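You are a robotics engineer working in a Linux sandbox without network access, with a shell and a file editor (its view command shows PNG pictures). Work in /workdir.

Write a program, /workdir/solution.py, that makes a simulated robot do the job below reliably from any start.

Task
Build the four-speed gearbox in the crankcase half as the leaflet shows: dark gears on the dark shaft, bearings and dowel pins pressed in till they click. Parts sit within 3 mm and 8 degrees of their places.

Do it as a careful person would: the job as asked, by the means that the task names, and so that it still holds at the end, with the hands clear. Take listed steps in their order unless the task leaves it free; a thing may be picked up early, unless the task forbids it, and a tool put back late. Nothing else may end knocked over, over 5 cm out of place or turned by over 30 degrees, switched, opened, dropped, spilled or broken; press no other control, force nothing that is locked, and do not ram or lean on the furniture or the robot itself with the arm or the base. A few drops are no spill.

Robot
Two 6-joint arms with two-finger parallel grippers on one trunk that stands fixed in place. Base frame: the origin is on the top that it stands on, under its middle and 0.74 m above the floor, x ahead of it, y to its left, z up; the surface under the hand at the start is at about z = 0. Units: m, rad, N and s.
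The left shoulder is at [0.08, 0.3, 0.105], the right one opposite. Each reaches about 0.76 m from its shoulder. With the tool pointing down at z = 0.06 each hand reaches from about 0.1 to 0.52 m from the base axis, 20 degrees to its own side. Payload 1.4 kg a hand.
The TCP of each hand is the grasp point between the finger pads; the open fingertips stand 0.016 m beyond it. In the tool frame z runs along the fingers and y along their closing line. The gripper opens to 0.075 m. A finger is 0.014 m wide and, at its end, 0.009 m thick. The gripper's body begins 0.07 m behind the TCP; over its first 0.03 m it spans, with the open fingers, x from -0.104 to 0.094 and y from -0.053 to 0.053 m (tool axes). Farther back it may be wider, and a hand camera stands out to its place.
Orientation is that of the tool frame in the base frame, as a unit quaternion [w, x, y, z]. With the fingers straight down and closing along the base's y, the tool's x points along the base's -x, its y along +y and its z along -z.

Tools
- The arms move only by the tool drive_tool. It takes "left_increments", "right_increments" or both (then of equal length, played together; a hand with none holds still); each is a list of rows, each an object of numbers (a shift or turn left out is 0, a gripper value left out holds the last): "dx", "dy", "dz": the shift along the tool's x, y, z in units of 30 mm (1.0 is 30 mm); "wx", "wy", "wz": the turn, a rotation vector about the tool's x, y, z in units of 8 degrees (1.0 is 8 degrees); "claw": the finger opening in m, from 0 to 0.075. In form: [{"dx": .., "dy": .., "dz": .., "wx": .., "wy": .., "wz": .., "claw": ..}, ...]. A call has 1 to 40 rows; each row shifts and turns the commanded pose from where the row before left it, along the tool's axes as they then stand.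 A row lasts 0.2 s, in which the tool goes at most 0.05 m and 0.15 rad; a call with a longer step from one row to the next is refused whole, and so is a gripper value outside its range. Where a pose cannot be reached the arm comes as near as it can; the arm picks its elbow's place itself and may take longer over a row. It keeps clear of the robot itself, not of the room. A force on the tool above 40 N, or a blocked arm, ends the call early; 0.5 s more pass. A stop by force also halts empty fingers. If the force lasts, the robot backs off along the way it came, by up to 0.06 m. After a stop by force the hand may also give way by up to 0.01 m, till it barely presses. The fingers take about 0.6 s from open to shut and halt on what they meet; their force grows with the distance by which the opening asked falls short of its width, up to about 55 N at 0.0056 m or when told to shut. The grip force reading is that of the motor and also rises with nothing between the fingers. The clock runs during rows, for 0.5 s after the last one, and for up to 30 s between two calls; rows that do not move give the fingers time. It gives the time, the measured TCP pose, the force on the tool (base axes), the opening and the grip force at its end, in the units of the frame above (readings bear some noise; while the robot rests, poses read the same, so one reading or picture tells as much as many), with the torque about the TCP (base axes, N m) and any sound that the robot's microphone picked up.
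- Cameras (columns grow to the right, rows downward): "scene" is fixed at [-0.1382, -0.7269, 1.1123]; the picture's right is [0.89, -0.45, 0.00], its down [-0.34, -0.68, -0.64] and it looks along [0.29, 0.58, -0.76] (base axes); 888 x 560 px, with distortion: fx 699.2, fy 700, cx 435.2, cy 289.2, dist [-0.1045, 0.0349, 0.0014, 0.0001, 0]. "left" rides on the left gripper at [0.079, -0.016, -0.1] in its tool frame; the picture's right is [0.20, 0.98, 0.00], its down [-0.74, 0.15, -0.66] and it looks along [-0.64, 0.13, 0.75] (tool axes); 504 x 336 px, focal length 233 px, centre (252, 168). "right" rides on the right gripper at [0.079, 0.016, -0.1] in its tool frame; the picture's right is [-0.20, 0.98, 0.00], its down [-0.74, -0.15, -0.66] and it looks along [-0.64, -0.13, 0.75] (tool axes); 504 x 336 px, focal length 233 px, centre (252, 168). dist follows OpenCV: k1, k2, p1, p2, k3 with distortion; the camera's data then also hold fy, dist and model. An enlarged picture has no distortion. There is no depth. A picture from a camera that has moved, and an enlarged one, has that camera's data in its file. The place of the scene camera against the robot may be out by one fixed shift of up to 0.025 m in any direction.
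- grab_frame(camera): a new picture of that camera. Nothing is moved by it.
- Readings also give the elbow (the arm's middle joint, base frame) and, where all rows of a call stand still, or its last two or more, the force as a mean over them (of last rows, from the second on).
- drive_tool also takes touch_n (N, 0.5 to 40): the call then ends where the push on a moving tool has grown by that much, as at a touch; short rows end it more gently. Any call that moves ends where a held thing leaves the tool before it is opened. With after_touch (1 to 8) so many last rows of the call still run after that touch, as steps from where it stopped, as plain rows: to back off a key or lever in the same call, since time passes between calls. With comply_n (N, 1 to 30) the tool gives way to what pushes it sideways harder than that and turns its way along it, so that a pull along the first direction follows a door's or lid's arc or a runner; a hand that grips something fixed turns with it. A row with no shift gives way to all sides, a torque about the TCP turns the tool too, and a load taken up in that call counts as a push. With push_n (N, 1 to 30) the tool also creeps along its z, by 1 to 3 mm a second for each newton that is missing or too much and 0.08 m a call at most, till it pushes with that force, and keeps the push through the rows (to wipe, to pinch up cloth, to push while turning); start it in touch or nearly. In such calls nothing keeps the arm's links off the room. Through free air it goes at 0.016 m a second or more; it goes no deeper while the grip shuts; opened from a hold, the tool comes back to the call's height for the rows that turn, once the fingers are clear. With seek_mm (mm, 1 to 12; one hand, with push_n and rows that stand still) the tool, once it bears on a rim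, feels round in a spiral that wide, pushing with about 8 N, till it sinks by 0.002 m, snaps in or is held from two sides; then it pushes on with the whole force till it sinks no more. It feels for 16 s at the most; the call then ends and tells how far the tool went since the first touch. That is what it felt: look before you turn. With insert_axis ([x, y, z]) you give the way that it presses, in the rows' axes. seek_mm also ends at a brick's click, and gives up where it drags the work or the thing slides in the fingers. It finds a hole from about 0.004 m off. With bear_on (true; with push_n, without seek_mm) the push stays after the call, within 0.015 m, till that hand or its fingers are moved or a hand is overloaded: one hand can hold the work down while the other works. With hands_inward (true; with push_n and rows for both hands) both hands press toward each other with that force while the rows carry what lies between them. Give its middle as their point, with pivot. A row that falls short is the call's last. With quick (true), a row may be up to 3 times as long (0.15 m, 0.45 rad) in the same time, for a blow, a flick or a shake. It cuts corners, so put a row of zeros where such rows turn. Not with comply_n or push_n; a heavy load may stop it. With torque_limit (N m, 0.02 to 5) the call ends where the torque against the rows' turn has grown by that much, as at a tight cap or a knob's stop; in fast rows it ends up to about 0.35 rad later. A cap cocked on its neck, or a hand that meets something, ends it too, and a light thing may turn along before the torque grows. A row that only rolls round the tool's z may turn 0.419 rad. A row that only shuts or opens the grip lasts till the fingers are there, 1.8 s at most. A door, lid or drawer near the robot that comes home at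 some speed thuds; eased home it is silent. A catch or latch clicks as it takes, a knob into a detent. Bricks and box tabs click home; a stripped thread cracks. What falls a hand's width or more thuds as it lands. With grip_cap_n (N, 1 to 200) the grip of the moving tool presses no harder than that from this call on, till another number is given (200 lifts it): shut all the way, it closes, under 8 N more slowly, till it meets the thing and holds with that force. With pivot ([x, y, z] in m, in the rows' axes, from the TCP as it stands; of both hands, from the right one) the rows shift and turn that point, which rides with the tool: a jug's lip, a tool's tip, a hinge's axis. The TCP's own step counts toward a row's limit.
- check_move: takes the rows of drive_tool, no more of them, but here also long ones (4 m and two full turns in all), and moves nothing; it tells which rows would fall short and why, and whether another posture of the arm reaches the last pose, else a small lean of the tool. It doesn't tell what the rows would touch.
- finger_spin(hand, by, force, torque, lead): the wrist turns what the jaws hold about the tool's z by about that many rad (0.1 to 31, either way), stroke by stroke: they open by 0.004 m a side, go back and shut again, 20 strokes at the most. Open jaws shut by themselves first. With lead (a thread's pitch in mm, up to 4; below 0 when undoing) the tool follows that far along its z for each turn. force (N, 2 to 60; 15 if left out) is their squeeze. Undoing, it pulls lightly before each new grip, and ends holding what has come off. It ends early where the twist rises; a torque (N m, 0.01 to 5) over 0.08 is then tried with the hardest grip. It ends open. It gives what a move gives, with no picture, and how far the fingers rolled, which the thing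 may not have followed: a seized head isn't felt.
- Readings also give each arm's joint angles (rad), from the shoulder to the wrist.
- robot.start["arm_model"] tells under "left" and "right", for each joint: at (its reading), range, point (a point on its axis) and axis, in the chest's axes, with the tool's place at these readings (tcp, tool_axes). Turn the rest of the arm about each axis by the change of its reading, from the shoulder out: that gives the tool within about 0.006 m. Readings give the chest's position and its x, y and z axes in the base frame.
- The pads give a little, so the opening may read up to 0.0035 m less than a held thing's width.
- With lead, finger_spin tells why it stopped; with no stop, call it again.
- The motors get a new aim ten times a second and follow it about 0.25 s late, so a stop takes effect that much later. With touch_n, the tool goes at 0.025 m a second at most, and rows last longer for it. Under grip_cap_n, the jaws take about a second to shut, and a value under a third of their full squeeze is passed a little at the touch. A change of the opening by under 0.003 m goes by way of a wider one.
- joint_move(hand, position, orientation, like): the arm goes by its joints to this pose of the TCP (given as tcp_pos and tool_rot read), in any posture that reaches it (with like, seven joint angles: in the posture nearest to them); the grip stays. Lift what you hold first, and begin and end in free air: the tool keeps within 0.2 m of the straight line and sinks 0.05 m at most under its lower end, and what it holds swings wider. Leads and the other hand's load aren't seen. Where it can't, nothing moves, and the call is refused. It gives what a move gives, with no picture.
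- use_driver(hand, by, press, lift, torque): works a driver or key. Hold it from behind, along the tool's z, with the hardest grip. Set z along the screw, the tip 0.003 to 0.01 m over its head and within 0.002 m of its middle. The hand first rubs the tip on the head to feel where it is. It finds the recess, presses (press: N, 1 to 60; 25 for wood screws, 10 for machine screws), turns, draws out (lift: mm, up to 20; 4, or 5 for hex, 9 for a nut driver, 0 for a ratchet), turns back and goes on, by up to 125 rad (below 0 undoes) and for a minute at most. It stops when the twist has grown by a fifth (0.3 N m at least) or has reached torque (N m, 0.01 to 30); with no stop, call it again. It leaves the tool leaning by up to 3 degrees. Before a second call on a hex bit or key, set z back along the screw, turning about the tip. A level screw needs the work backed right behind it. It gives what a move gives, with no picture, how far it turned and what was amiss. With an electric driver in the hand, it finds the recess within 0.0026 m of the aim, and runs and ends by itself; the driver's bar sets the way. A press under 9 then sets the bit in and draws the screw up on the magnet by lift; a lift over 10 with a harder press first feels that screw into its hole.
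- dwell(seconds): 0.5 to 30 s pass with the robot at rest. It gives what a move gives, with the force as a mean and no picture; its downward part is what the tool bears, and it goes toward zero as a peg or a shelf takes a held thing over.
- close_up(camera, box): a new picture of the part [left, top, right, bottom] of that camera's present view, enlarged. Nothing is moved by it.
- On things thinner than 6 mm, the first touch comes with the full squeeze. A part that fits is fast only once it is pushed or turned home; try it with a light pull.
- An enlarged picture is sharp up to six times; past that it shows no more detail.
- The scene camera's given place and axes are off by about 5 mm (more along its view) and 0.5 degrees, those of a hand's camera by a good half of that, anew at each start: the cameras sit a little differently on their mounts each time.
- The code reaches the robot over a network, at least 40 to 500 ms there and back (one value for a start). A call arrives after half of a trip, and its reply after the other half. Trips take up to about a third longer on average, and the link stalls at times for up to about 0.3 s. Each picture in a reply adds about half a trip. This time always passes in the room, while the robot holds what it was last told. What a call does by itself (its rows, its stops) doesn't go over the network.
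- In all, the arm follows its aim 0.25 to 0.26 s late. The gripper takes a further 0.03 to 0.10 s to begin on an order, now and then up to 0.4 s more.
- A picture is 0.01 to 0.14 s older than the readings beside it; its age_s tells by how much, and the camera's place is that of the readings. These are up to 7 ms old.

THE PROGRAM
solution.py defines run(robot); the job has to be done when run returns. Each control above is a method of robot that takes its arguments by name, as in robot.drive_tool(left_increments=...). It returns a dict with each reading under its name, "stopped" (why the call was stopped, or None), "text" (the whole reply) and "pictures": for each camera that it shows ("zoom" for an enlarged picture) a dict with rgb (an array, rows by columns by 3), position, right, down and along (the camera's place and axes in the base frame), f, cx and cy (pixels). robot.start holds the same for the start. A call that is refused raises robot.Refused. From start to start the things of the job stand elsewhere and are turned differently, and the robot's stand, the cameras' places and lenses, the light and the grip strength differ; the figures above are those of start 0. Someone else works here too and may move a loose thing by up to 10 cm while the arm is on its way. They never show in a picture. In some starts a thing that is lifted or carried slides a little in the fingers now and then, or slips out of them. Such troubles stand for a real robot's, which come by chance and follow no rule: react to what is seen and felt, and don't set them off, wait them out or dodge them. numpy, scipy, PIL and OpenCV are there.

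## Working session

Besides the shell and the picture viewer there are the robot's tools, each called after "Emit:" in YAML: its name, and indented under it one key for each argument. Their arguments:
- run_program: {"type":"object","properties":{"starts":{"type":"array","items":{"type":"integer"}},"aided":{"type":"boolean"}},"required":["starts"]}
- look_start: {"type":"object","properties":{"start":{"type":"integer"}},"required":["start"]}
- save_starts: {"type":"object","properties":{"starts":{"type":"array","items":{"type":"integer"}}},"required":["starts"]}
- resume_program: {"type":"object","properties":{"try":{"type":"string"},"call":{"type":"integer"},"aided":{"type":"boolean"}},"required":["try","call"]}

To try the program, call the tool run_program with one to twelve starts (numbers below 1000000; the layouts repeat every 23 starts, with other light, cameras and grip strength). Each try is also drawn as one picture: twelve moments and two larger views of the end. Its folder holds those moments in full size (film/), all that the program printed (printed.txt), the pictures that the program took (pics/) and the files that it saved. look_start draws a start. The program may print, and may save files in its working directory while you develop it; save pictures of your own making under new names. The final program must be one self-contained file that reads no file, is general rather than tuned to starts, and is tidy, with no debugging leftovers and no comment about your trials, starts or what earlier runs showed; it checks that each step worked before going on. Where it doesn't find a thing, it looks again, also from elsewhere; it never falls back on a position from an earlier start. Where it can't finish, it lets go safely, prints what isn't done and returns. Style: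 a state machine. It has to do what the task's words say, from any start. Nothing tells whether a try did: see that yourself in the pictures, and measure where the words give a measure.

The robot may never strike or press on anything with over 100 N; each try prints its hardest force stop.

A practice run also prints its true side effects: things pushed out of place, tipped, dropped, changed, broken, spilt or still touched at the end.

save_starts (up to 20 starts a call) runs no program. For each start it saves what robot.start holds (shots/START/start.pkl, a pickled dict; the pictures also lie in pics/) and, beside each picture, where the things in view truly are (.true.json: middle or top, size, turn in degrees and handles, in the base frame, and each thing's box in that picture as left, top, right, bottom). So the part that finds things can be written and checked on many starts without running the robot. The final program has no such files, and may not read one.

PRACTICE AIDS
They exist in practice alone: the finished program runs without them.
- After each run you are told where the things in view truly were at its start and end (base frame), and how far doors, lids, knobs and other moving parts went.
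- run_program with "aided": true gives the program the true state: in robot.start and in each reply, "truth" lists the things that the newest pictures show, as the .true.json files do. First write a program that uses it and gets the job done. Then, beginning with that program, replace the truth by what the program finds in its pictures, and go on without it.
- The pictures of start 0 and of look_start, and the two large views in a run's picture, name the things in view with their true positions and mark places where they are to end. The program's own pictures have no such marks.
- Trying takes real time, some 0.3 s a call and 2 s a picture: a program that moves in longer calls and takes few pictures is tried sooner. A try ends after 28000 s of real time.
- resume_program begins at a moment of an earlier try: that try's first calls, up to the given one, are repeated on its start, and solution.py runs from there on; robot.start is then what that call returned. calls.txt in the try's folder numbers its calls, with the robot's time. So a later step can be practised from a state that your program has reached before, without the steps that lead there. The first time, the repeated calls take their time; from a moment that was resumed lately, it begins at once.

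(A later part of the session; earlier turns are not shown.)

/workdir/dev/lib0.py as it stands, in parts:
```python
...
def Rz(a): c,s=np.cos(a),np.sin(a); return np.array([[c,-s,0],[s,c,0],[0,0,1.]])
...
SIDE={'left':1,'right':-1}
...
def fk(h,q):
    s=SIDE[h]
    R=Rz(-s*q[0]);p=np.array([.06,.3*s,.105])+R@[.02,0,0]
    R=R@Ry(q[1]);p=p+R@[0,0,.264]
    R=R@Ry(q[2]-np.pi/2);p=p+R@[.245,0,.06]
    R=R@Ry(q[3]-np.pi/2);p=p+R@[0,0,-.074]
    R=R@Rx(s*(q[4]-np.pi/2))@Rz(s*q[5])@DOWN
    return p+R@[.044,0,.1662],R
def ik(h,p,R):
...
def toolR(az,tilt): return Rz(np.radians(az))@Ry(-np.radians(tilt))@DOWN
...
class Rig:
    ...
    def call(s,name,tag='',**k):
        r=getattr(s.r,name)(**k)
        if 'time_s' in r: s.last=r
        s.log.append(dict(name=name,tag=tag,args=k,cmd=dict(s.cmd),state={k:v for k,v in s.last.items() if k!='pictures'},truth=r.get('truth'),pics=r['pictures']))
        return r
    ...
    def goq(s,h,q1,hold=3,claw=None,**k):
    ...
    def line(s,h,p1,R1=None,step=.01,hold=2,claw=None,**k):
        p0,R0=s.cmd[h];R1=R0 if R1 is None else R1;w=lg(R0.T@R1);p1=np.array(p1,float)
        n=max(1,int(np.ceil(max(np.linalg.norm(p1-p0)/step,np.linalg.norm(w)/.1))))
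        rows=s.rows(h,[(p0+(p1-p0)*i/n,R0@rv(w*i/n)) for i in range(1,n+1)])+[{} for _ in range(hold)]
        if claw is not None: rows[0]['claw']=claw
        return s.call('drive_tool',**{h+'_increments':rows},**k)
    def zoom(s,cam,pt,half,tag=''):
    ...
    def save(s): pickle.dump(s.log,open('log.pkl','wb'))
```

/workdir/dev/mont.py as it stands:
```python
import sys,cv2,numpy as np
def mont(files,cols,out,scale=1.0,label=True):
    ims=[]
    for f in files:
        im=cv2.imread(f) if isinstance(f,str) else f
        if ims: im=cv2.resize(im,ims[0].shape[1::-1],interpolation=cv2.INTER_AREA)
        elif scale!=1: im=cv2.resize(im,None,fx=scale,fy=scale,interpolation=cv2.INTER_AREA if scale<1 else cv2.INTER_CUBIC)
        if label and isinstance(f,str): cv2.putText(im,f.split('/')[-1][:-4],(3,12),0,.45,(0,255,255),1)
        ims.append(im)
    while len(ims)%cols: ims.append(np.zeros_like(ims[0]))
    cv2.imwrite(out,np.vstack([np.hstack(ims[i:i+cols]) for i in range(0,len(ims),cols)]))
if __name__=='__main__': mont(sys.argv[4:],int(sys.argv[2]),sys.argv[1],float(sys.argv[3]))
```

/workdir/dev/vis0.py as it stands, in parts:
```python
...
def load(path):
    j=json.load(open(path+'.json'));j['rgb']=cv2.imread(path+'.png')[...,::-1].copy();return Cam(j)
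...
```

View /workdir/dev/a.png

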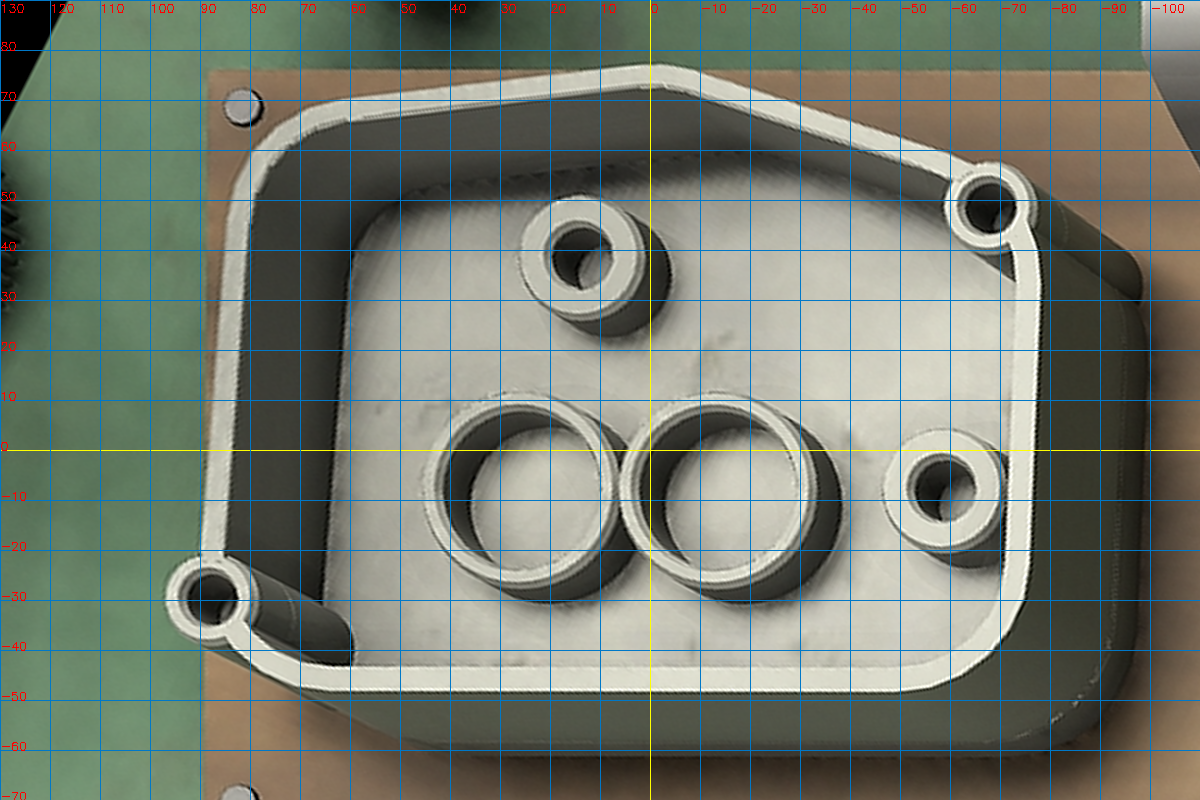

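```bash
cd /workdir
cat > dev/e3.py <<'EOF'
import json
def run(robot):
    g=Rig(robot);t0=time.time();out=open('out.txt','w')
    known={}
    def note(r):
        for t in r.get('truth') or []: known[(t['name'],tuple(t['centre']))]=t
    note(robot.start)
    try:
        T=list(known.values());ms=[t for t in T if t['name']=='dark main shaft'][0]['centre']
        Cy=ms[1]+.18
        for k,(ql,qr) in enumerate([(-.5,-.6),(.45,.45)]):
            for h,q1 in (('left',ql),('right',qr)):
                q=ik(h,*g.cmd[h])
                if k==0:
                    p,R=g.cmd[h];g.line(h,p+[0,0,.03],step=.03,hold=0)
                g.goq(h,np.array([q1,-.3,1.1,1.5,np.pi/2,0]),hold=1)
            note(g.call('grab_frame',camera='scene',tag='scene'))
            for x in (.22,.5):
                for y in (-.28,0,.28):
                    note(g.zoom('scene',[x,Cy+y-.03,0],.17,tag='tile'))
        g.goq('right',np.array([-.6,-.3,1.1,1.5,np.pi/2,0]),hold=1)
        g.goq('left',np.array([-.3,-.3,1.1,1.5,np.pi/2,0]),hold=1)
        seen={}
        for h in SIDE:
            s=SIDE[h]
            for az in ([-80,-45,-10,25] if h=='left' else [80,45,10,-25,-60]):
                for r,t in ((.2,0),(.38,8)):
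                    p=np.array([.06,.3*s,.15])+Rz(np.radians(az))@[r,0,0]
                    if not -.4<p[1]-Cy<.4: continue
                    q=ik(h,p,toolR(az,t))
                    while (q>HI-.02).any(): t+=3;q=ik(h,p,toolR(az,t))
                    g.goq(h,q,hold=3)
                    rr=g.call('grab_frame',camera=h,tag='survey');note(rr);c=rr['pictures'][h]
                    for key,tt in list(known.items()):
                        if max(tt['size'])>.12 and 'crank' not in tt['name']: continue
                        d=np.array(tt['centre'])-c['position'];z=d@c['along'];u=252+c['f']*(d@c['right'])/z;v=168+c['f']*(d@c['down'])/z
                        if z>0 and np.linalg.norm(d)<.33 and 40<u<464 and 25<v<(215 if 215<u<290 else 125) and seen.get(key,0)<1:
                            seen[key]=seen.get(key,0)+1
                            g.zoom(h,tt['centre'],max(tt['size'])*.5+.018,tag=json.dumps(tt))
            g.goq(h,np.array([-.3,-.3,1.1,1.5,np.pi/2,0]),hold=1)
        print(time.time()-t0)
    finally:
        for l in g.log:
            for p in l['pics'].values(): p.pop('rgb',None)
        g.save();json.dump(list(known.values()),open('known.json','w'))
EOF
cat dev/lib0.py dev/e3.py > solution.py; python3 -c "
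from solution import *
print(fk('left',np.array([0,-.3,1.1,1.5,np.pi/2,0])))
"
```

```text
(array([0.2857, 0.3   , 0.3781]), array([[-0.6663,  0.    ,  0.7457],
       [ 0.    ,  1.    ,  0.    ],
       [-0.7457,  0.    , -0.6663]]))
```

Emit:
run_program:
  starts: [0,2,4,9,10,11]
  aided: true

```text
start 0: the program ran to its end; ended at 89 s after 70 calls; force stops 0; side effects: none; picture: runs/005_start0/film.png
truly, at the start (base frame, m): dark main shaft middle [0.454, -0.117, 0.054], turned -103.0 degrees; bright counter shaft middle [0.442, -0.17, 0.054], turned -103.0 degrees; shift drum middle [0.491, 0.189, 0.041], turned 25.0 degrees; kick starter shaft middle [0.128, -0.043, 0.055], turned -97.0 degrees; white-ringed bright gear middle [0.428, 0.307, 0.008], turned 132.0 degrees; red-ringed bright gear middle [0.2, 0.047, 0.008], turned -175.0 degrees; red-ringed dark gear middle [0.488, 0.405, 0.008], turned -76.0 degrees; yellow-ringed bright gear middle [0.221, 0.172, 0.008], turned -97.0 degrees; yellow-ringed dark gear middle [0.314, 0.418, 0.008], turned 12.0 degrees; blue-ringed bright gear middle [0.218, 0.43, 0.008], turned -145.0 degrees; blue-ringed dark gear middle [0.232, 0.308, 0.008], turned -35.0 degrees; spacer ring middle [0.245, -0.255, 0.005], turned 31.0 degrees; bronze bush middle [0.127, -0.142, 0.007], turned 177.0 degrees; spacer ring middle [0.175, -0.056, 0.005], turned 90.0 degrees; bronze bush middle [0.198, -0.154, 0.007], turned -169.0 degrees; shaft bearing middle [0.252, -0.108, 0.005], turned -18.0 degrees
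truly, at the end (base frame, m): shift drum middle [0.491, 0.189, 0.041], turned 25.0 degrees; kick starter shaft middle [0.128, -0.043, 0.055], turned -97.0 degrees; white-ringed bright gear middle [0.428, 0.307, 0.008], turned 132.0 degrees; red-ringed dark gear middle [0.488, 0.405, 0.008], turned -76.0 degrees; yellow-ringed bright gear middle [0.221, 0.172, 0.008], turned -97.0 degrees; yellow-ringed dark gear middle [0.314, 0.418, 0.008], turned 12.0 degrees; blue-ringed bright gear middle [0.218, 0.43, 0.008], turned -145.0 degrees; blue-ringed dark gear middle [0.232, 0.308, 0.008], turned -35.0 degrees; spacer ring middle [0.245, -0.255, 0.005], turned 31.0 degrees; bronze bush middle [0.127, -0.142, 0.007], turned 177.0 degrees; spacer ring middle [0.175, -0.056, 0.005], turned 90.0 degrees; bronze bush middle [0.198, -0.154, 0.007], turned -169.0 degrees; shaft bearing middle [0.252, -0.108, 0.005], turned -18.0 degrees; shaft bearing middle [0.276, -0.034, 0.005], turned 122.0 degrees; dowel pin middle [0.567, -0.254, 0.011], turned 79.0 degrees; shaft holder middle [0.424, -0.194, 0.008], turned -103.0 degrees
127.79661393165588

start 2: the program ran to its end; ended at 76 s after 62 calls; force stops 0; side effects: none; picture: runs/005_start2/film.png
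truly, at the start (base frame, m): dark main shaft middle [0.444, -0.455, 0.054], turned -88.0 degrees; bright counter shaft middle [0.446, -0.51, 0.054], turned -88.0 degrees; shift drum middle [0.219, -0.521, 0.041], turned 49.0 degrees; kick starter shaft middle [0.385, -0.704, 0.055], turned 8.0 degrees; white-ringed bright gear middle [0.167, -0.051, 0.008], turned -150.0 degrees; red-ringed bright gear middle [0.298, 0.084, 0.008], turned 122.0 degrees; red-ringed dark gear middle [0.389, -0.103, 0.008], turned 167.0 degrees; yellow-ringed bright gear middle [0.458, -0.095, 0.008], turned -120.0 degrees; yellow-ringed dark gear middle [0.326, -0.073, 0.008], turned -33.0 degrees; blue-ringed bright gear middle [0.222, -0.275, 0.008], turned 25.0 degrees; blue-ringed dark gear middle [0.213, -0.151, 0.008], turned 86.0 degrees; spacer ring middle [0.266, -0.34, 0.005], turned 173.0 degrees; bronze bush middle [0.234, -0.425, 0.007], turned -176.0 degrees; spacer ring middle [0.535, -0.679, 0.005], turned -105.0 degrees; bronze bush middle [0.126, -0.424, 0.007], turned 70.0 degrees; shaft bearing middle [0.246, -0.211, 0.005], turned 117.0 degrees
truly, at the end (base frame, m): dark main shaft middle [0.444, -0.455, 0.054], turned -88.0 degrees; bright counter shaft middle [0.446, -0.51, 0.054], turned -88.0 degrees; shift drum middle [0.219, -0.521, 0.041], turned 49.0 degrees; kick starter shaft middle [0.385, -0.704, 0.055], turned 8.0 degrees; white-ringed bright gear middle [0.167, -0.051, 0.008], turned -150.0 degrees; red-ringed bright gear middle [0.298, 0.084, 0.008], turned 122.0 degrees; red-ringed dark gear middle [0.389, -0.103, 0.008], turned 167.0 degrees; yellow-ringed bright gear middle [0.458, -0.095, 0.008], turned -120.0 degrees; yellow-ringed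 dark gear middle [0.326, -0.073, 0.008], turned -33.0 degrees; blue-ringed bright gear middle [0.222, -0.275, 0.008], turned 25.0 degrees; blue-ringed dark gear middle [0.213, -0.151, 0.008], turned 86.0 degrees; spacer ring middle [0.266, -0.34, 0.005], turned 173.0 degrees; bronze bush middle [0.234, -0.425, 0.007], turned -176.0 degrees; spacer ring middle [0.535, -0.679, 0.005], turned -105.0 degrees; bronze bush middle [0.126, -0.424, 0.007], turned 70.0 degrees; shaft bearing middle [0.246, -0.211, 0.005], turned 117.0 degrees
112.00965213775635

start 4: the program ran to its end; ended at 103 s after 67 calls; force stops 0; side effects: none; picture: runs/005_start4/film.png
truly, at the start (base frame, m): dark main shaft middle [0.476, -0.053, 0.054], turned -89.0 degrees; bright counter shaft middle [0.477, -0.108, 0.054], turned -89.0 degrees; shift drum middle [0.119, -0.101, 0.041], turned -146.0 degrees; kick starter shaft middle [0.581, -0.193, 0.055], turned -110.0 degrees; white-ringed bright gear middle [0.409, 0.305, 0.008], turned -2.0 degrees; red-ringed bright gear middle [0.217, 0.245, 0.008], turned -157.0 degrees; red-ringed dark gear middle [0.329, 0.335, 0.008], turned 62.0 degrees; yellow-ringed bright gear middle [0.236, 0.368, 0.008], turned 105.0 degrees; yellow-ringed dark gear middle [0.292, -0.043, 0.008], turned 16.0 degrees; blue-ringed bright gear middle [0.411, 0.454, 0.008], turned -55.0 degrees; blue-ringed dark gear middle [0.409, 0.382, 0.008], turned 68.0 degrees; spacer ring middle [0.203, 0.022, 0.005], turned -148.0 degrees; bronze bush middle [0.376, -0.137, 0.007], turned 28.0 degrees; spacer ring middle [0.21, -0.195, 0.005], turned 159.0 degrees; bronze bush middle [0.663, -0.238, 0.007], turned -107.0 degrees;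 shaft bearing middle [0.224, 0.153, 0.005], turned 92.0 degrees
truly, at the end (base frame, m): dark main shaft middle [0.476, -0.053, 0.054], turned -89.0 degrees; bright counter shaft middle [0.477, -0.108, 0.054], turned -89.0 degrees; shift drum middle [0.119, -0.101, 0.041], turned -146.0 degrees; kick starter shaft middle [0.581, -0.193, 0.055], turned -110.0 degrees; white-ringed bright gear middle [0.409, 0.305, 0.008], turned -2.0 degrees; red-ringed bright gear middle [0.217, 0.245, 0.008], turned -157.0 degrees; red-ringed dark gear middle [0.329, 0.335, 0.008], turned 62.0 degrees; yellow-ringed bright gear middle [0.236, 0.368, 0.008], turned 105.0 degrees; yellow-ringed dark gear middle [0.292, -0.043, 0.008], turned 16.0 degrees; blue-ringed bright gear middle [0.411, 0.454, 0.008], turned -55.0 degrees; blue-ringed dark gear middle [0.409, 0.382, 0.008], turned 68.0 degrees; spacer ring middle [0.203, 0.022, 0.005], turned -148.0 degrees; bronze bush middle [0.376, -0.137, 0.007], turned 28.0 degrees; spacer ring middle [0.21, -0.195, 0.005], turned 159.0 degrees; bronze bush middle [0.663, -0.238, 0.007], turned -107.0 degrees; shaft bearing middle [0.224, 0.153, 0.005], turned 92.0 degrees
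132.48942160606384

start 9: the program ran to its end; ended at 67 s after 66 calls; force stops 0; side effects: none; picture: runs/005_start9/film.png
truly, at the start (base frame, m): dark main shaft middle [0.441, -0.055, 0.054], turned -89.0 degrees; bright counter shaft middle [0.442, -0.11, 0.054], turned -89.0 degrees; shift drum middle [0.186, -0.139, 0.041], turned 171.0 degrees; kick starter shaft middle [0.537, -0.2, 0.055], turned -41.0 degrees; white-ringed bright gear middle [0.306, 0.292, 0.008], turned 63.0 degrees; red-ringed bright gear middle [0.501, 0.145, 0.008], turned 89.0 degrees; red-ringed dark gear middle [0.147, 0.339, 0.008], turned 73.0 degrees; yellow-ringed bright gear middle [0.104, 0.153, 0.008], turned -10.0 degrees; yellow-ringed dark gear middle [0.242, 0.062, 0.008], turned -59.0 degrees; blue-ringed bright gear middle [0.407, 0.431, 0.008], turned 70.0 degrees; blue-ringed dark gear middle [0.274, 0.408, 0.008], turned 112.0 degrees; spacer ring middle [0.476, 0.023, 0.005], turned -74.0 degrees; bronze bush middle [0.237, -0.09, 0.007], turned 84.0 degrees; bronze bush middle [0.224, -0.297, 0.007], turned 84.0 degrees; shaft bearing middle [0.196, 0.243, 0.005], turned 113.0 degrees; dowel pin middle [0.347, -0.218, 0.011], turned -13.0 degrees
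truly, at the end (base frame, m): dark main shaft middle [0.441, -0.055, 0.054], turned -89.0 degrees; bright counter shaft middle [0.442, -0.11, 0.054], turned -89.0 degrees; kick starter shaft middle [0.537, -0.2, 0.055], turned -41.0 degrees; white-ringed bright gear middle [0.306, 0.292, 0.008], turned 63.0 degrees; red-ringed dark gear middle [0.147, 0.339, 0.008], turned 73.0 degrees; yellow-ringed bright gear middle [0.104, 0.153, 0.008], turned -10.0 degrees; blue-ringed bright gear middle [0.407, 0.431, 0.008], turned 70.0 degrees; blue-ringed dark gear middle [0.274, 0.408, 0.008], turned 112.0 degrees; spacer ring middle [0.476, 0.023, 0.005], turned -74.0 degrees; spacer ring middle [0.345, -0.16, 0.005], turned -64.0 degrees; bronze bush middle [0.224, -0.297, 0.007], turned 84.0 degrees; shaft bearing middle [0.196, 0.243, 0.005], turned 113.0 degrees; dowel pin middle [0.347, -0.218, 0.011], turned -13.0 degrees; shaft bearing middle [0.163, 0.051, 0.005], turned -111.0 degrees; dowel pin middle [0.516, 0.091, 0.011], turned 132.0 degrees; cush bush middle [0.26, 0.61, 0.012], turned -90.0 degrees
112.42849516868591

start 10: the program ran to its end; ended at 89 s after 61 calls; force stops 0; side effects: none; picture: runs/005_start10/film.png
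truly, at the start (base frame, m): dark main shaft middle [0.465, -0.47, 0.054], turned -90.0 degrees; bright counter shaft middle [0.465, -0.525, 0.054], turned -90.0 degrees; shift drum middle [0.291, -0.457, 0.041], turned -150.0 degrees; kick starter shaft middle [0.494, -0.388, 0.055], turned -145.0 degrees; white-ringed bright gear middle [0.353, -0.04, 0.008], turned -95.0 degrees; red-ringed bright gear middle [0.586, 0.092, 0.008], turned -93.0 degrees; red-ringed dark gear middle [0.413, -0.141, 0.008], turned -75.0 degrees; yellow-ringed bright gear middle [0.189, -0.145, 0.008], turned 38.0 degrees; yellow-ringed dark gear middle [0.179, -0.073, 0.008], turned -6.0 degrees; blue-ringed bright gear middle [0.511, 0.005, 0.008], turned 65.0 degrees; blue-ringed dark gear middle [0.48, 0.077, 0.008], turned -7.0 degrees; spacer ring middle [0.17, -0.429, 0.005], turned 60.0 degrees; bronze bush middle [0.279, -0.547, 0.007], turned -163.0 degrees; spacer ring middle [0.25, -0.4, 0.005], turned -176.0 degrees; bronze bush middle [0.614, -0.594, 0.007], turned 106.0 degrees; shaft bearing middle [0.243, -0.349, 0.005], turned 51.0 degrees
truly, at the end (base frame, m): dark main shaft middle [0.465, -0.47, 0.054], turned -90.0 degrees; bright counter shaft middle [0.465, -0.525, 0.054], turned -90.0 degrees; shift drum middle [0.291, -0.457, 0.041], turned -150.0 degrees; kick starter shaft middle [0.494, -0.388, 0.055], turned -145.0 degrees; white-ringed bright gear middle [0.353, -0.04, 0.008], turned -95.0 degrees; red-ringed bright gear middle [0.586, 0.092, 0.008], turned -93.0 degrees; red-ringed dark gear middle [0.413, -0.141, 0.008], turned -75.0 degrees; yellow-ringed bright gear middle [0.189, -0.145, 0.008], turned 38.0 degrees; yellow-ringed dark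 gear middle [0.179, -0.073, 0.008], turned -6.0 degrees; blue-ringed bright gear middle [0.511, 0.005, 0.008], turned 65.0 degrees; blue-ringed dark gear middle [0.48, 0.077, 0.008], turned -7.0 degrees; spacer ring middle [0.17, -0.429, 0.005], turned 60.0 degrees; bronze bush middle [0.279, -0.547, 0.007], turned -163.0 degrees; spacer ring middle [0.25, -0.4, 0.005], turned -176.0 degrees; bronze bush middle [0.614, -0.594, 0.007], turned 106.0 degrees; shaft bearing middle [0.243, -0.349, 0.005], turned 51.0 degrees
123.54477643966675

start 11: the program ran to its end; ended at 76 s after 58 calls; force stops 0; side effects: none; picture: runs/005_start11/film.png
truly, at the start (base frame, m): dark main shaft middle [0.468, -0.546, 0.054], turned -87.0 degrees; bright counter shaft middle [0.471, -0.601, 0.054], turned -87.0 degrees; shift drum middle [0.446, -0.79, 0.041], turned -90.0 degrees; kick starter shaft middle [0.289, -0.75, 0.055], turned -115.0 degrees; white-ringed bright gear middle [0.361, -0.011, 0.008], turned -104.0 degrees; red-ringed bright gear middle [0.502, -0.333, 0.008], turned 76.0 degrees; red-ringed dark gear middle [0.322, -0.194, 0.008], turned -136.0 degrees; yellow-ringed bright gear middle [0.489, -0.147, 0.008], turned -12.0 degrees; yellow-ringed dark gear middle [0.137, -0.177, 0.008], turned -63.0 degrees; blue-ringed bright gear middle [0.279, -0.118, 0.008], turned 69.0 degrees; blue-ringed dark gear middle [0.216, -0.272, 0.008], turned 99.0 degrees; spacer ring middle [0.165, -0.646, 0.005], turned 74.0 degrees; bronze bush middle [0.36, -0.645, 0.007], turned -31.0 degrees; spacer ring middle [0.283, -0.821, 0.005], turned -97.0 degrees; bronze bush middle [0.361, -0.57, 0.007], turned -39.0 degrees; shaft bearing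 middle [0.178, -0.397, 0.005], turned 153.0 degrees
truly, at the end (base frame, m): dark main shaft middle [0.468, -0.546, 0.054], turned -87.0 degrees; bright counter shaft middle [0.471, -0.601, 0.054], turned -87.0 degrees; shift drum middle [0.446, -0.79, 0.041], turned -90.0 degrees; kick starter shaft middle [0.289, -0.75, 0.055], turned -115.0 degrees; white-ringed bright gear middle [0.361, -0.011, 0.008], turned -104.0 degrees; red-ringed bright gear middle [0.502, -0.333, 0.008], turned 76.0 degrees; red-ringed dark gear middle [0.322, -0.194, 0.008], turned -136.0 degrees; yellow-ringed bright gear middle [0.489, -0.147, 0.008], turned -12.0 degrees; yellow-ringed dark gear middle [0.137, -0.177, 0.008], turned -63.0 degrees; blue-ringed bright gear middle [0.279, -0.118, 0.008], turned 69.0 degrees; blue-ringed dark gear middle [0.216, -0.272, 0.008], turned 99.0 degrees; spacer ring middle [0.165, -0.646, 0.005], turned 74.0 degrees; bronze bush middle [0.36, -0.645, 0.007], turned -31.0 degrees; spacer ring middle [0.283, -0.821, 0.005], turned -97.0 degrees; bronze bush middle [0.361, -0.57, 0.007], turned -39.0 degrees; shaft bearing middle [0.178, -0.397, 0.005], turned 153.0 degrees
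112.65173649787903
```

```bash
cd /workdir; ls -d runs/*; du -sh runs; df -h . | tail -1; python3 -c "
import json,glob
for f in sorted(glob.glob('runs/*/known.json'))[-1:]:
  for t in json.load(open(f)): print(t)
"
```

```text
runs/002_start0
runs/003_start0
runs/004_start0
runs/005_start0
runs/005_start10
runs/005_start11
runs/005_start2
runs/005_start4
runs/005_start9
172M	runs
/dev/vda        252G  1.6G   80G   2% /
{'name': 'dark main shaft', 'centre': [0.441, -0.055, 0.054], 'size': [0.02, 0.02, 0.096], 'yaw': -89.0, 'tilt': 0, 'foot_top_z': [0.006, 0.102]}
{'name': 'bright counter shaft', 'centre': [0.442, -0.11, 0.054], 'size': [0.017, 0.017, 0.096], 'yaw': -89.0, 'tilt': 0, 'foot_top_z': [0.006, 0.102]}
{'name': 'shift drum', 'centre': [0.186, -0.139, 0.041], 'size': [0.032, 0.032, 0.081], 'yaw': 171.0, 'tilt': 0, 'foot_top_z': [0.0, 0.081]}
{'name': 'kick starter shaft', 'centre': [0.537, -0.2, 0.055], 'size': [0.032, 0.032, 0.109], 'yaw': -41.0, 'tilt': 0, 'foot_top_z': [0.0, 0.109]}
{'name': 'white-ringed bright gear', 'centre': [0.306, 0.292, 0.008], 'size': [0.059, 0.059, 0.015], 'yaw': 63.0, 'tilt': 0, 'foot_top_z': [0.0, 0.015]}
{'name': 'red-ringed bright gear', 'centre': [0.501, 0.145, 0.008], 'size': [0.05, 0.05, 0.015], 'yaw': 89.0, 'tilt': 0, 'foot_top_z': [0.0, 0.015]}
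{'name': 'red-ringed dark gear', 'centre': [0.147, 0.339, 0.008], 'size': [0.029, 0.029, 0.015], 'yaw': 73.0, 'tilt': 0, 'foot_top_z': [0.0, 0.015]}
{'name': 'yellow-ringed bright gear', 'centre': [0.104, 0.153, 0.008], 'size': [0.044, 0.044, 0.015], 'yaw': -10.0, 'tilt': 0, 'foot_top_z': [0.0, 0.015]}
{'name': 'yellow-ringed dark gear', 'centre': [0.242, 0.062, 0.008], 'size': [0.035, 0.035, 0.015], 'yaw': -59.0, 'tilt': 0, 'foot_top_z': [0.0, 0.015]}
{'name': 'blue-ringed bright gear', 'centre': [0.407, 0.431, 0.008], 'size': [0.038, 0.038, 0.015], 'yaw': 70.0, 'tilt': 0, 'foot_top_z': [0.0, 0.015]}
{'name': 'blue-ringed dark gear', 'centre': [0.274, 0.408, 0.008], 'size': [0.041, 0.041, 0.015], 'yaw': 112.0, 'tilt': 0, 'foot_top_z': [0.0, 0.015]}
{'name': 'spacer ring', 'centre': [0.476, 0.023, 0.005], 'size': [0.026, 0.026, 0.01], 'yaw': -74.0, 'tilt': 0, 'foot_top_z': [0.0, 0.01]}
{'name': 'bronze bush', 'centre': [0.237, -0.09, 0.007], 'size': [0.024, 0.024, 0.014], 'yaw': 84.0, 'tilt': 0, 'foot_top_z': [0.0, 0.014]}
{'name': 'bronze bush', 'centre': [0.224, -0.297, 0.007], 'size': [0.024, 0.024, 0.014], 'yaw': 84.0, 'tilt': 0, 'foot_top_z': [0.0, 0.014]}
{'name': 'shaft bearing', 'centre': [0.196, 0.243, 0.005], 'size': [0.032, 0.032, 0.009], 'yaw': 113.0, 'tilt': 0, 'foot_top_z': [0.0, 0.009]}
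{'name': 'dowel pin', 'centre': [0.347, -0.218, 0.011], 'size': [0.01, 0.01, 0.022], 'yaw': -13.0, 'tilt': 0, 'foot_top_z': [0.0, 0.022]}
{'name': 'spacer ring', 'centre': [0.345, -0.16, 0.005], 'size': [0.026, 0.026, 0.01], 'yaw': -64.0, 'tilt': 0, 'foot_top_z': [0.0, 0.01]}
{'name': 'shaft bearing', 'centre': [0.163, 0.051, 0.005], 'size': [0.032, 0.032, 0.009], 'yaw': -111.0, 'tilt': 0, 'foot_top_z': [0.0, 0.009]}
{'name': 'dowel pin', 'centre': [0.516, 0.091, 0.011], 'size': [0.01, 0.01, 0.022], 'yaw': 132.0, 'tilt': 0, 'foot_top_z': [0.0, 0.022]}
{'name': 'shaft holder', 'centre': [0.43, -0.137, 0.008], 'size': [0.22, 0.09, 0.015], 'yaw': -89.0, 'tilt': 0, 'foot_top_z': [0.0, 0.015]}
{'name': 'cush bush', 'centre': [0.26, 0.61, 0.012], 'size': [0.022, 0.022, 0.024], 'yaw': -90.0, 'tilt': 0, 'foot_top_z': [0.0, 0.024]}
```

```bash
cd /workdir; cat > dev/data.py <<'EOF'
import glob,pickle,json,numpy as np,cv2
from vis0 import *
def pics(run):
    log=pickle.load(open(run+'/log.pkl','rb'))
    fs=[f for f in sorted(glob.glob(run+'/pics/*.png')) if '/000_' not in f]
    ls=[l for l in log if l['pics']]
    assert len(fs)==len(ls),(len(fs),len(ls))
    return [dict(file=f[:-4],tag=l['tag'],cam=l['args']['camera'],state=l['state'],truth=l['truth']) for f,l in zip(fs,ls)]
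RUNS=sorted(glob.glob('/workdir/runs/005_start*'))
def zooms(name):
    out=[]
    for r in RUNS:
        for p in pics(r):
            if p['tag'].startswith('{'):
                t=json.loads(p['tag'])
                if name in t['name']: p['t']=t;p['run']=r;out.append(p)
    return out
EOF
cat > dev/v1.py <<'EOF'
from data import *
from mont import mont
fs=[]
for n in ['main shaft','counter shaft','drum','kick','bearing','spacer ring','bronze','dowel','white-r','red-ringed dark','blue-ringed dark','blue-ringed bright']:
    z=zooms(n);print(n,len(z));fs+=[p['file']+'.png' for p in z[:2]]
mont(fs,4,'dev/a.png',1)
print({t['name']:t['size'] for r in RUNS for t in json.load(open(r+'/known.json'))})
EOF
python3 dev/v1.py
```

```text
main shaft 6
counter shaft 5
drum 4
kick 5
bearing 8
spacer ring 8
bronze 8
dowel 2
white-r 5
red-ringed dark 5
blue-ringed dark 4
blue-ringed bright 4
{'dark main shaft': [0.02, 0.02, 0.096], 'bright counter shaft': [0.017, 0.017, 0.096], 'shift drum': [0.032, 0.032, 0.081], 'kick starter shaft': [0.032, 0.032, 0.109], 'white-ringed bright gear': [0.059, 0.059, 0.015], 'red-ringed bright gear': [0.05, 0.05, 0.015], 'red-ringed dark gear': [0.029, 0.029, 0.015], 'yellow-ringed bright gear': [0.044, 0.044, 0.015], 'yellow-ringed dark gear': [0.035, 0.035, 0.015], 'blue-ringed bright gear': [0.038, 0.038, 0.015], 'blue-ringed dark gear': [0.041, 0.041, 0.015], 'spacer ring': [0.026, 0.026, 0.01], 'bronze bush': [0.024, 0.024, 0.014], 'shaft bearing': [0.032, 0.032, 0.009], 'dowel pin': [0.01, 0.01, 0.022], 'axle collar': [0.02, 0.02, 0.02], 'shaft holder': [0.22, 0.09, 0.015], 'cush bush': [0.022, 0.022, 0.024]}
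```

View /workdir/dev/a.png

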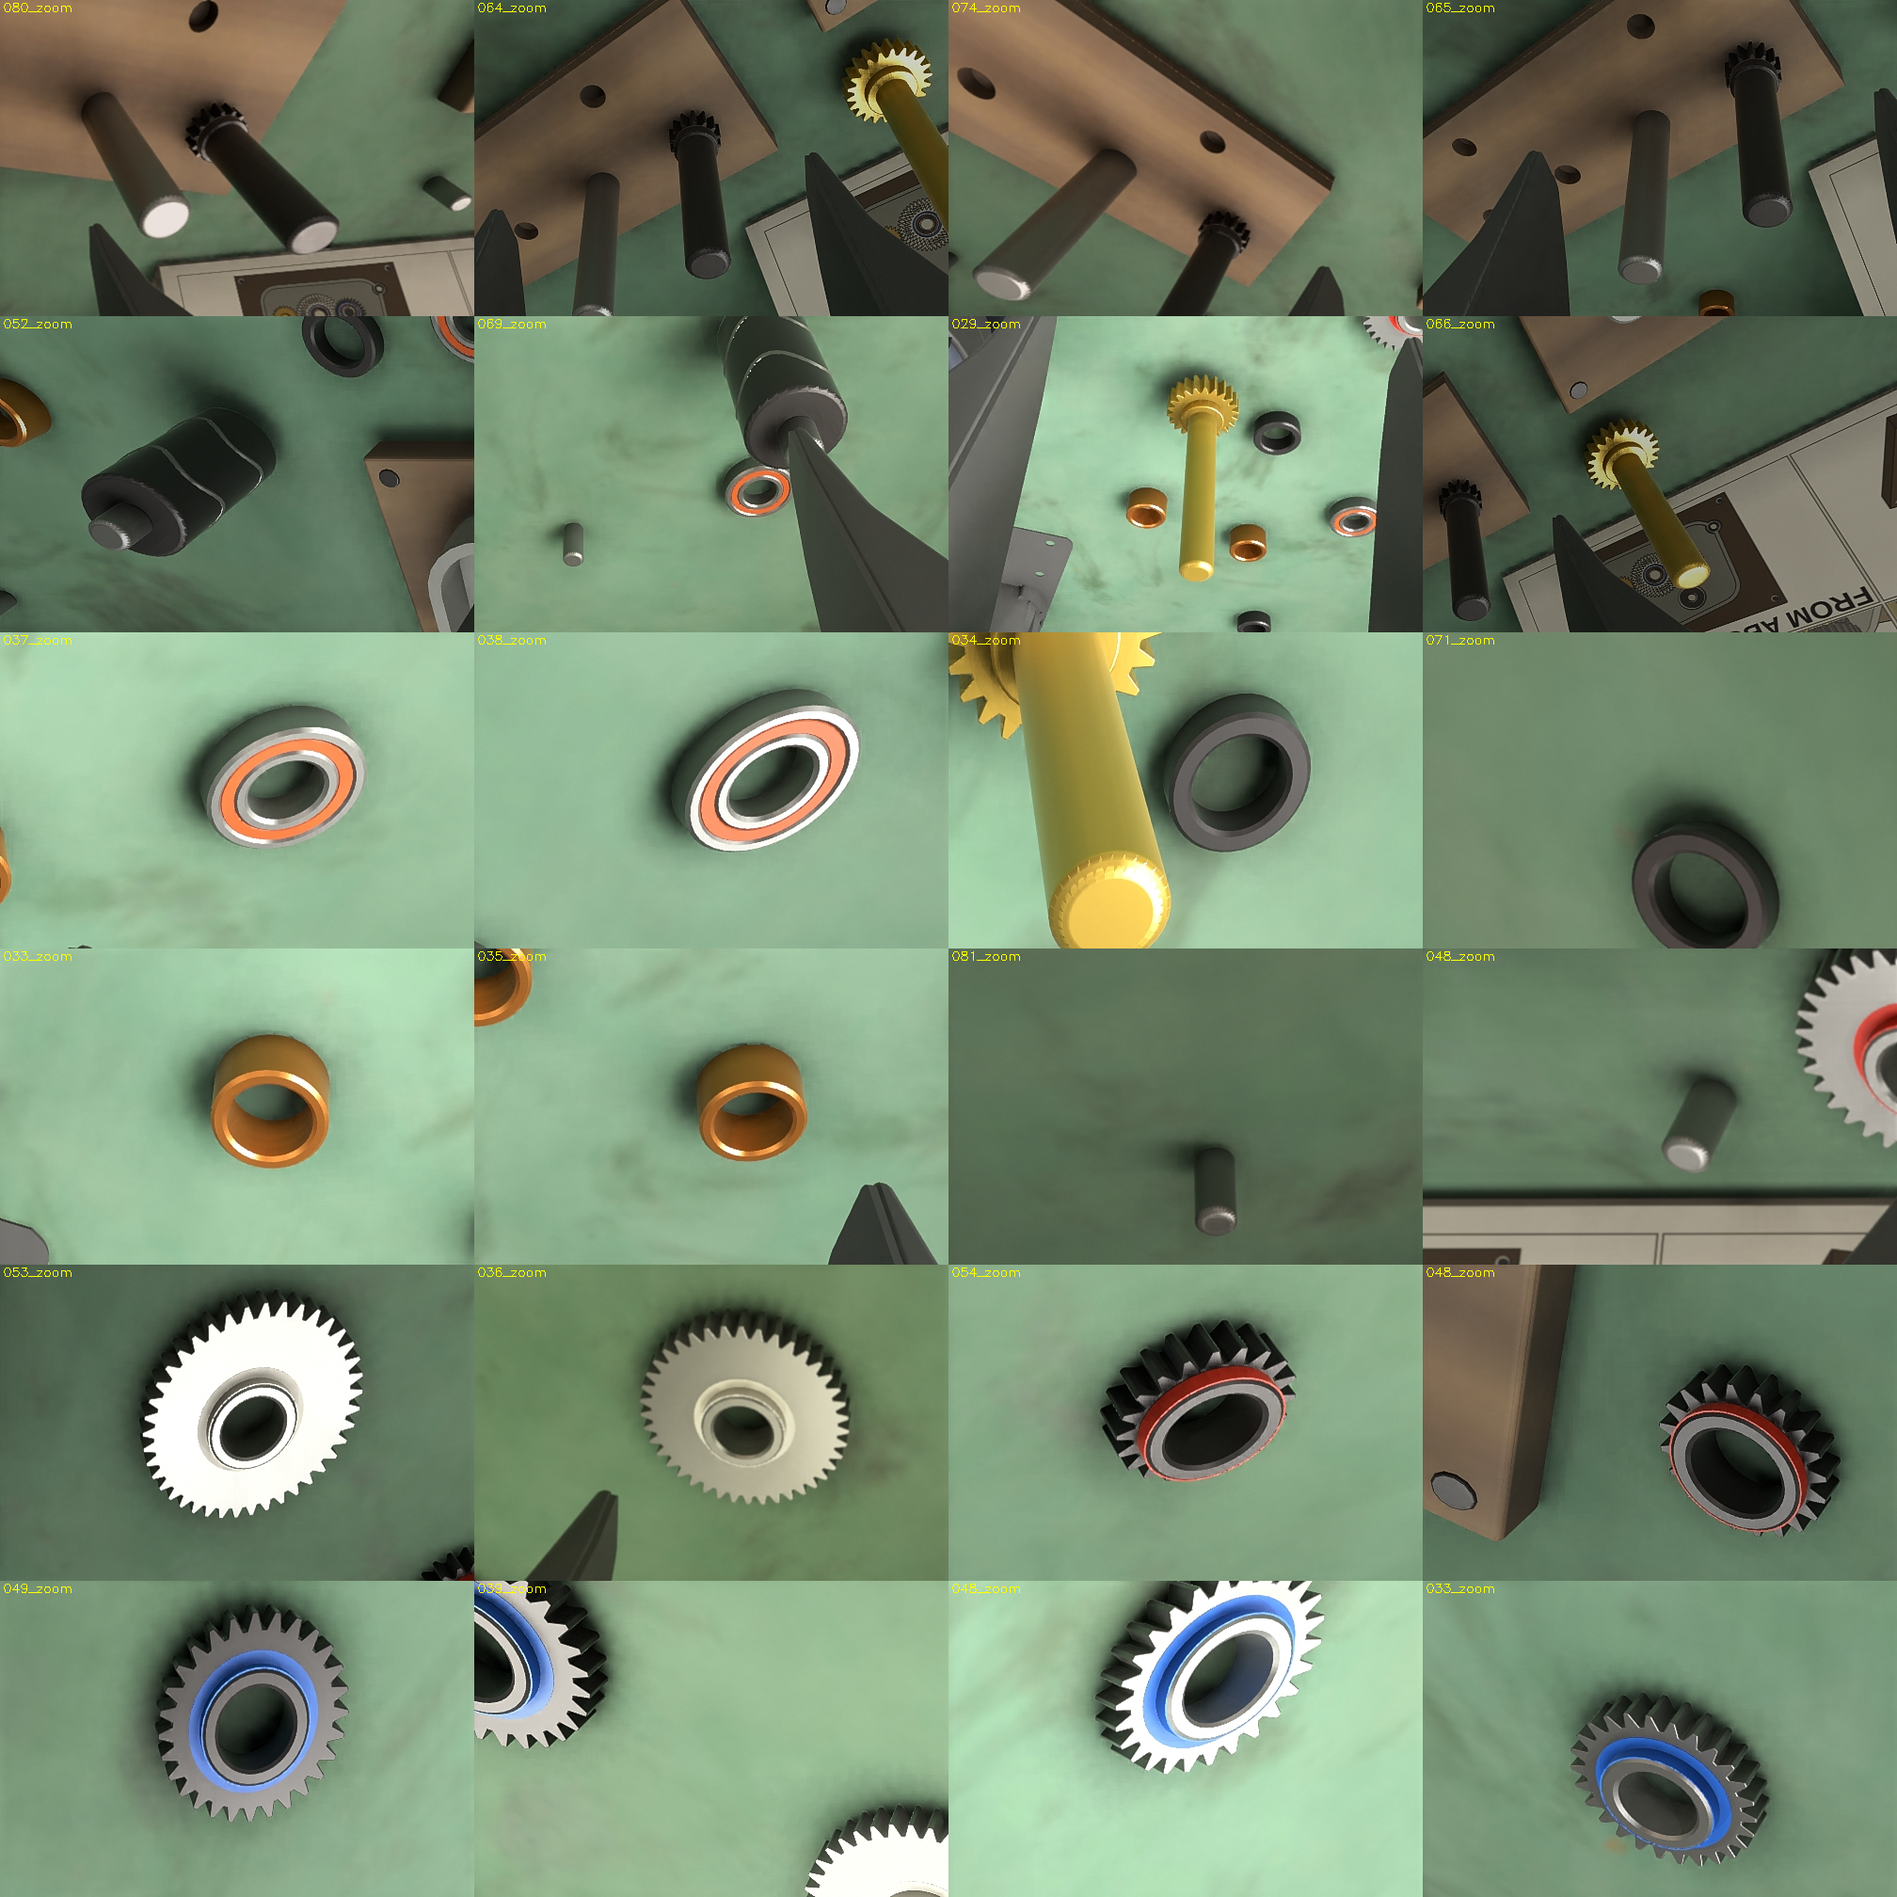

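```bash
cd /workdir; cat > dev/v2.py <<'EOF'
from data import *
from mont import mont
fs=[]
for r,ks in zip(RUNS,[[0,3],[1],[3],[3],[0],[]]):
    t=[p for p in pics(r) if p['tag']=='tile']
    fs+=[t[k]['file']+'.png' for k in ks];print(r,load(t[0]['file']).f)
mont(fs,2,'dev/a.png',1)
EOF
python3 dev/v2.py
```

```text
/workdir/runs/005_start0 1977.7
/workdir/runs/005_start10 2222.8
/workdir/runs/005_start11 2469.6
/workdir/runs/005_start2 2214.6
/workdir/runs/005_start4 1473.7
/workdir/runs/005_start9 1868.3
```

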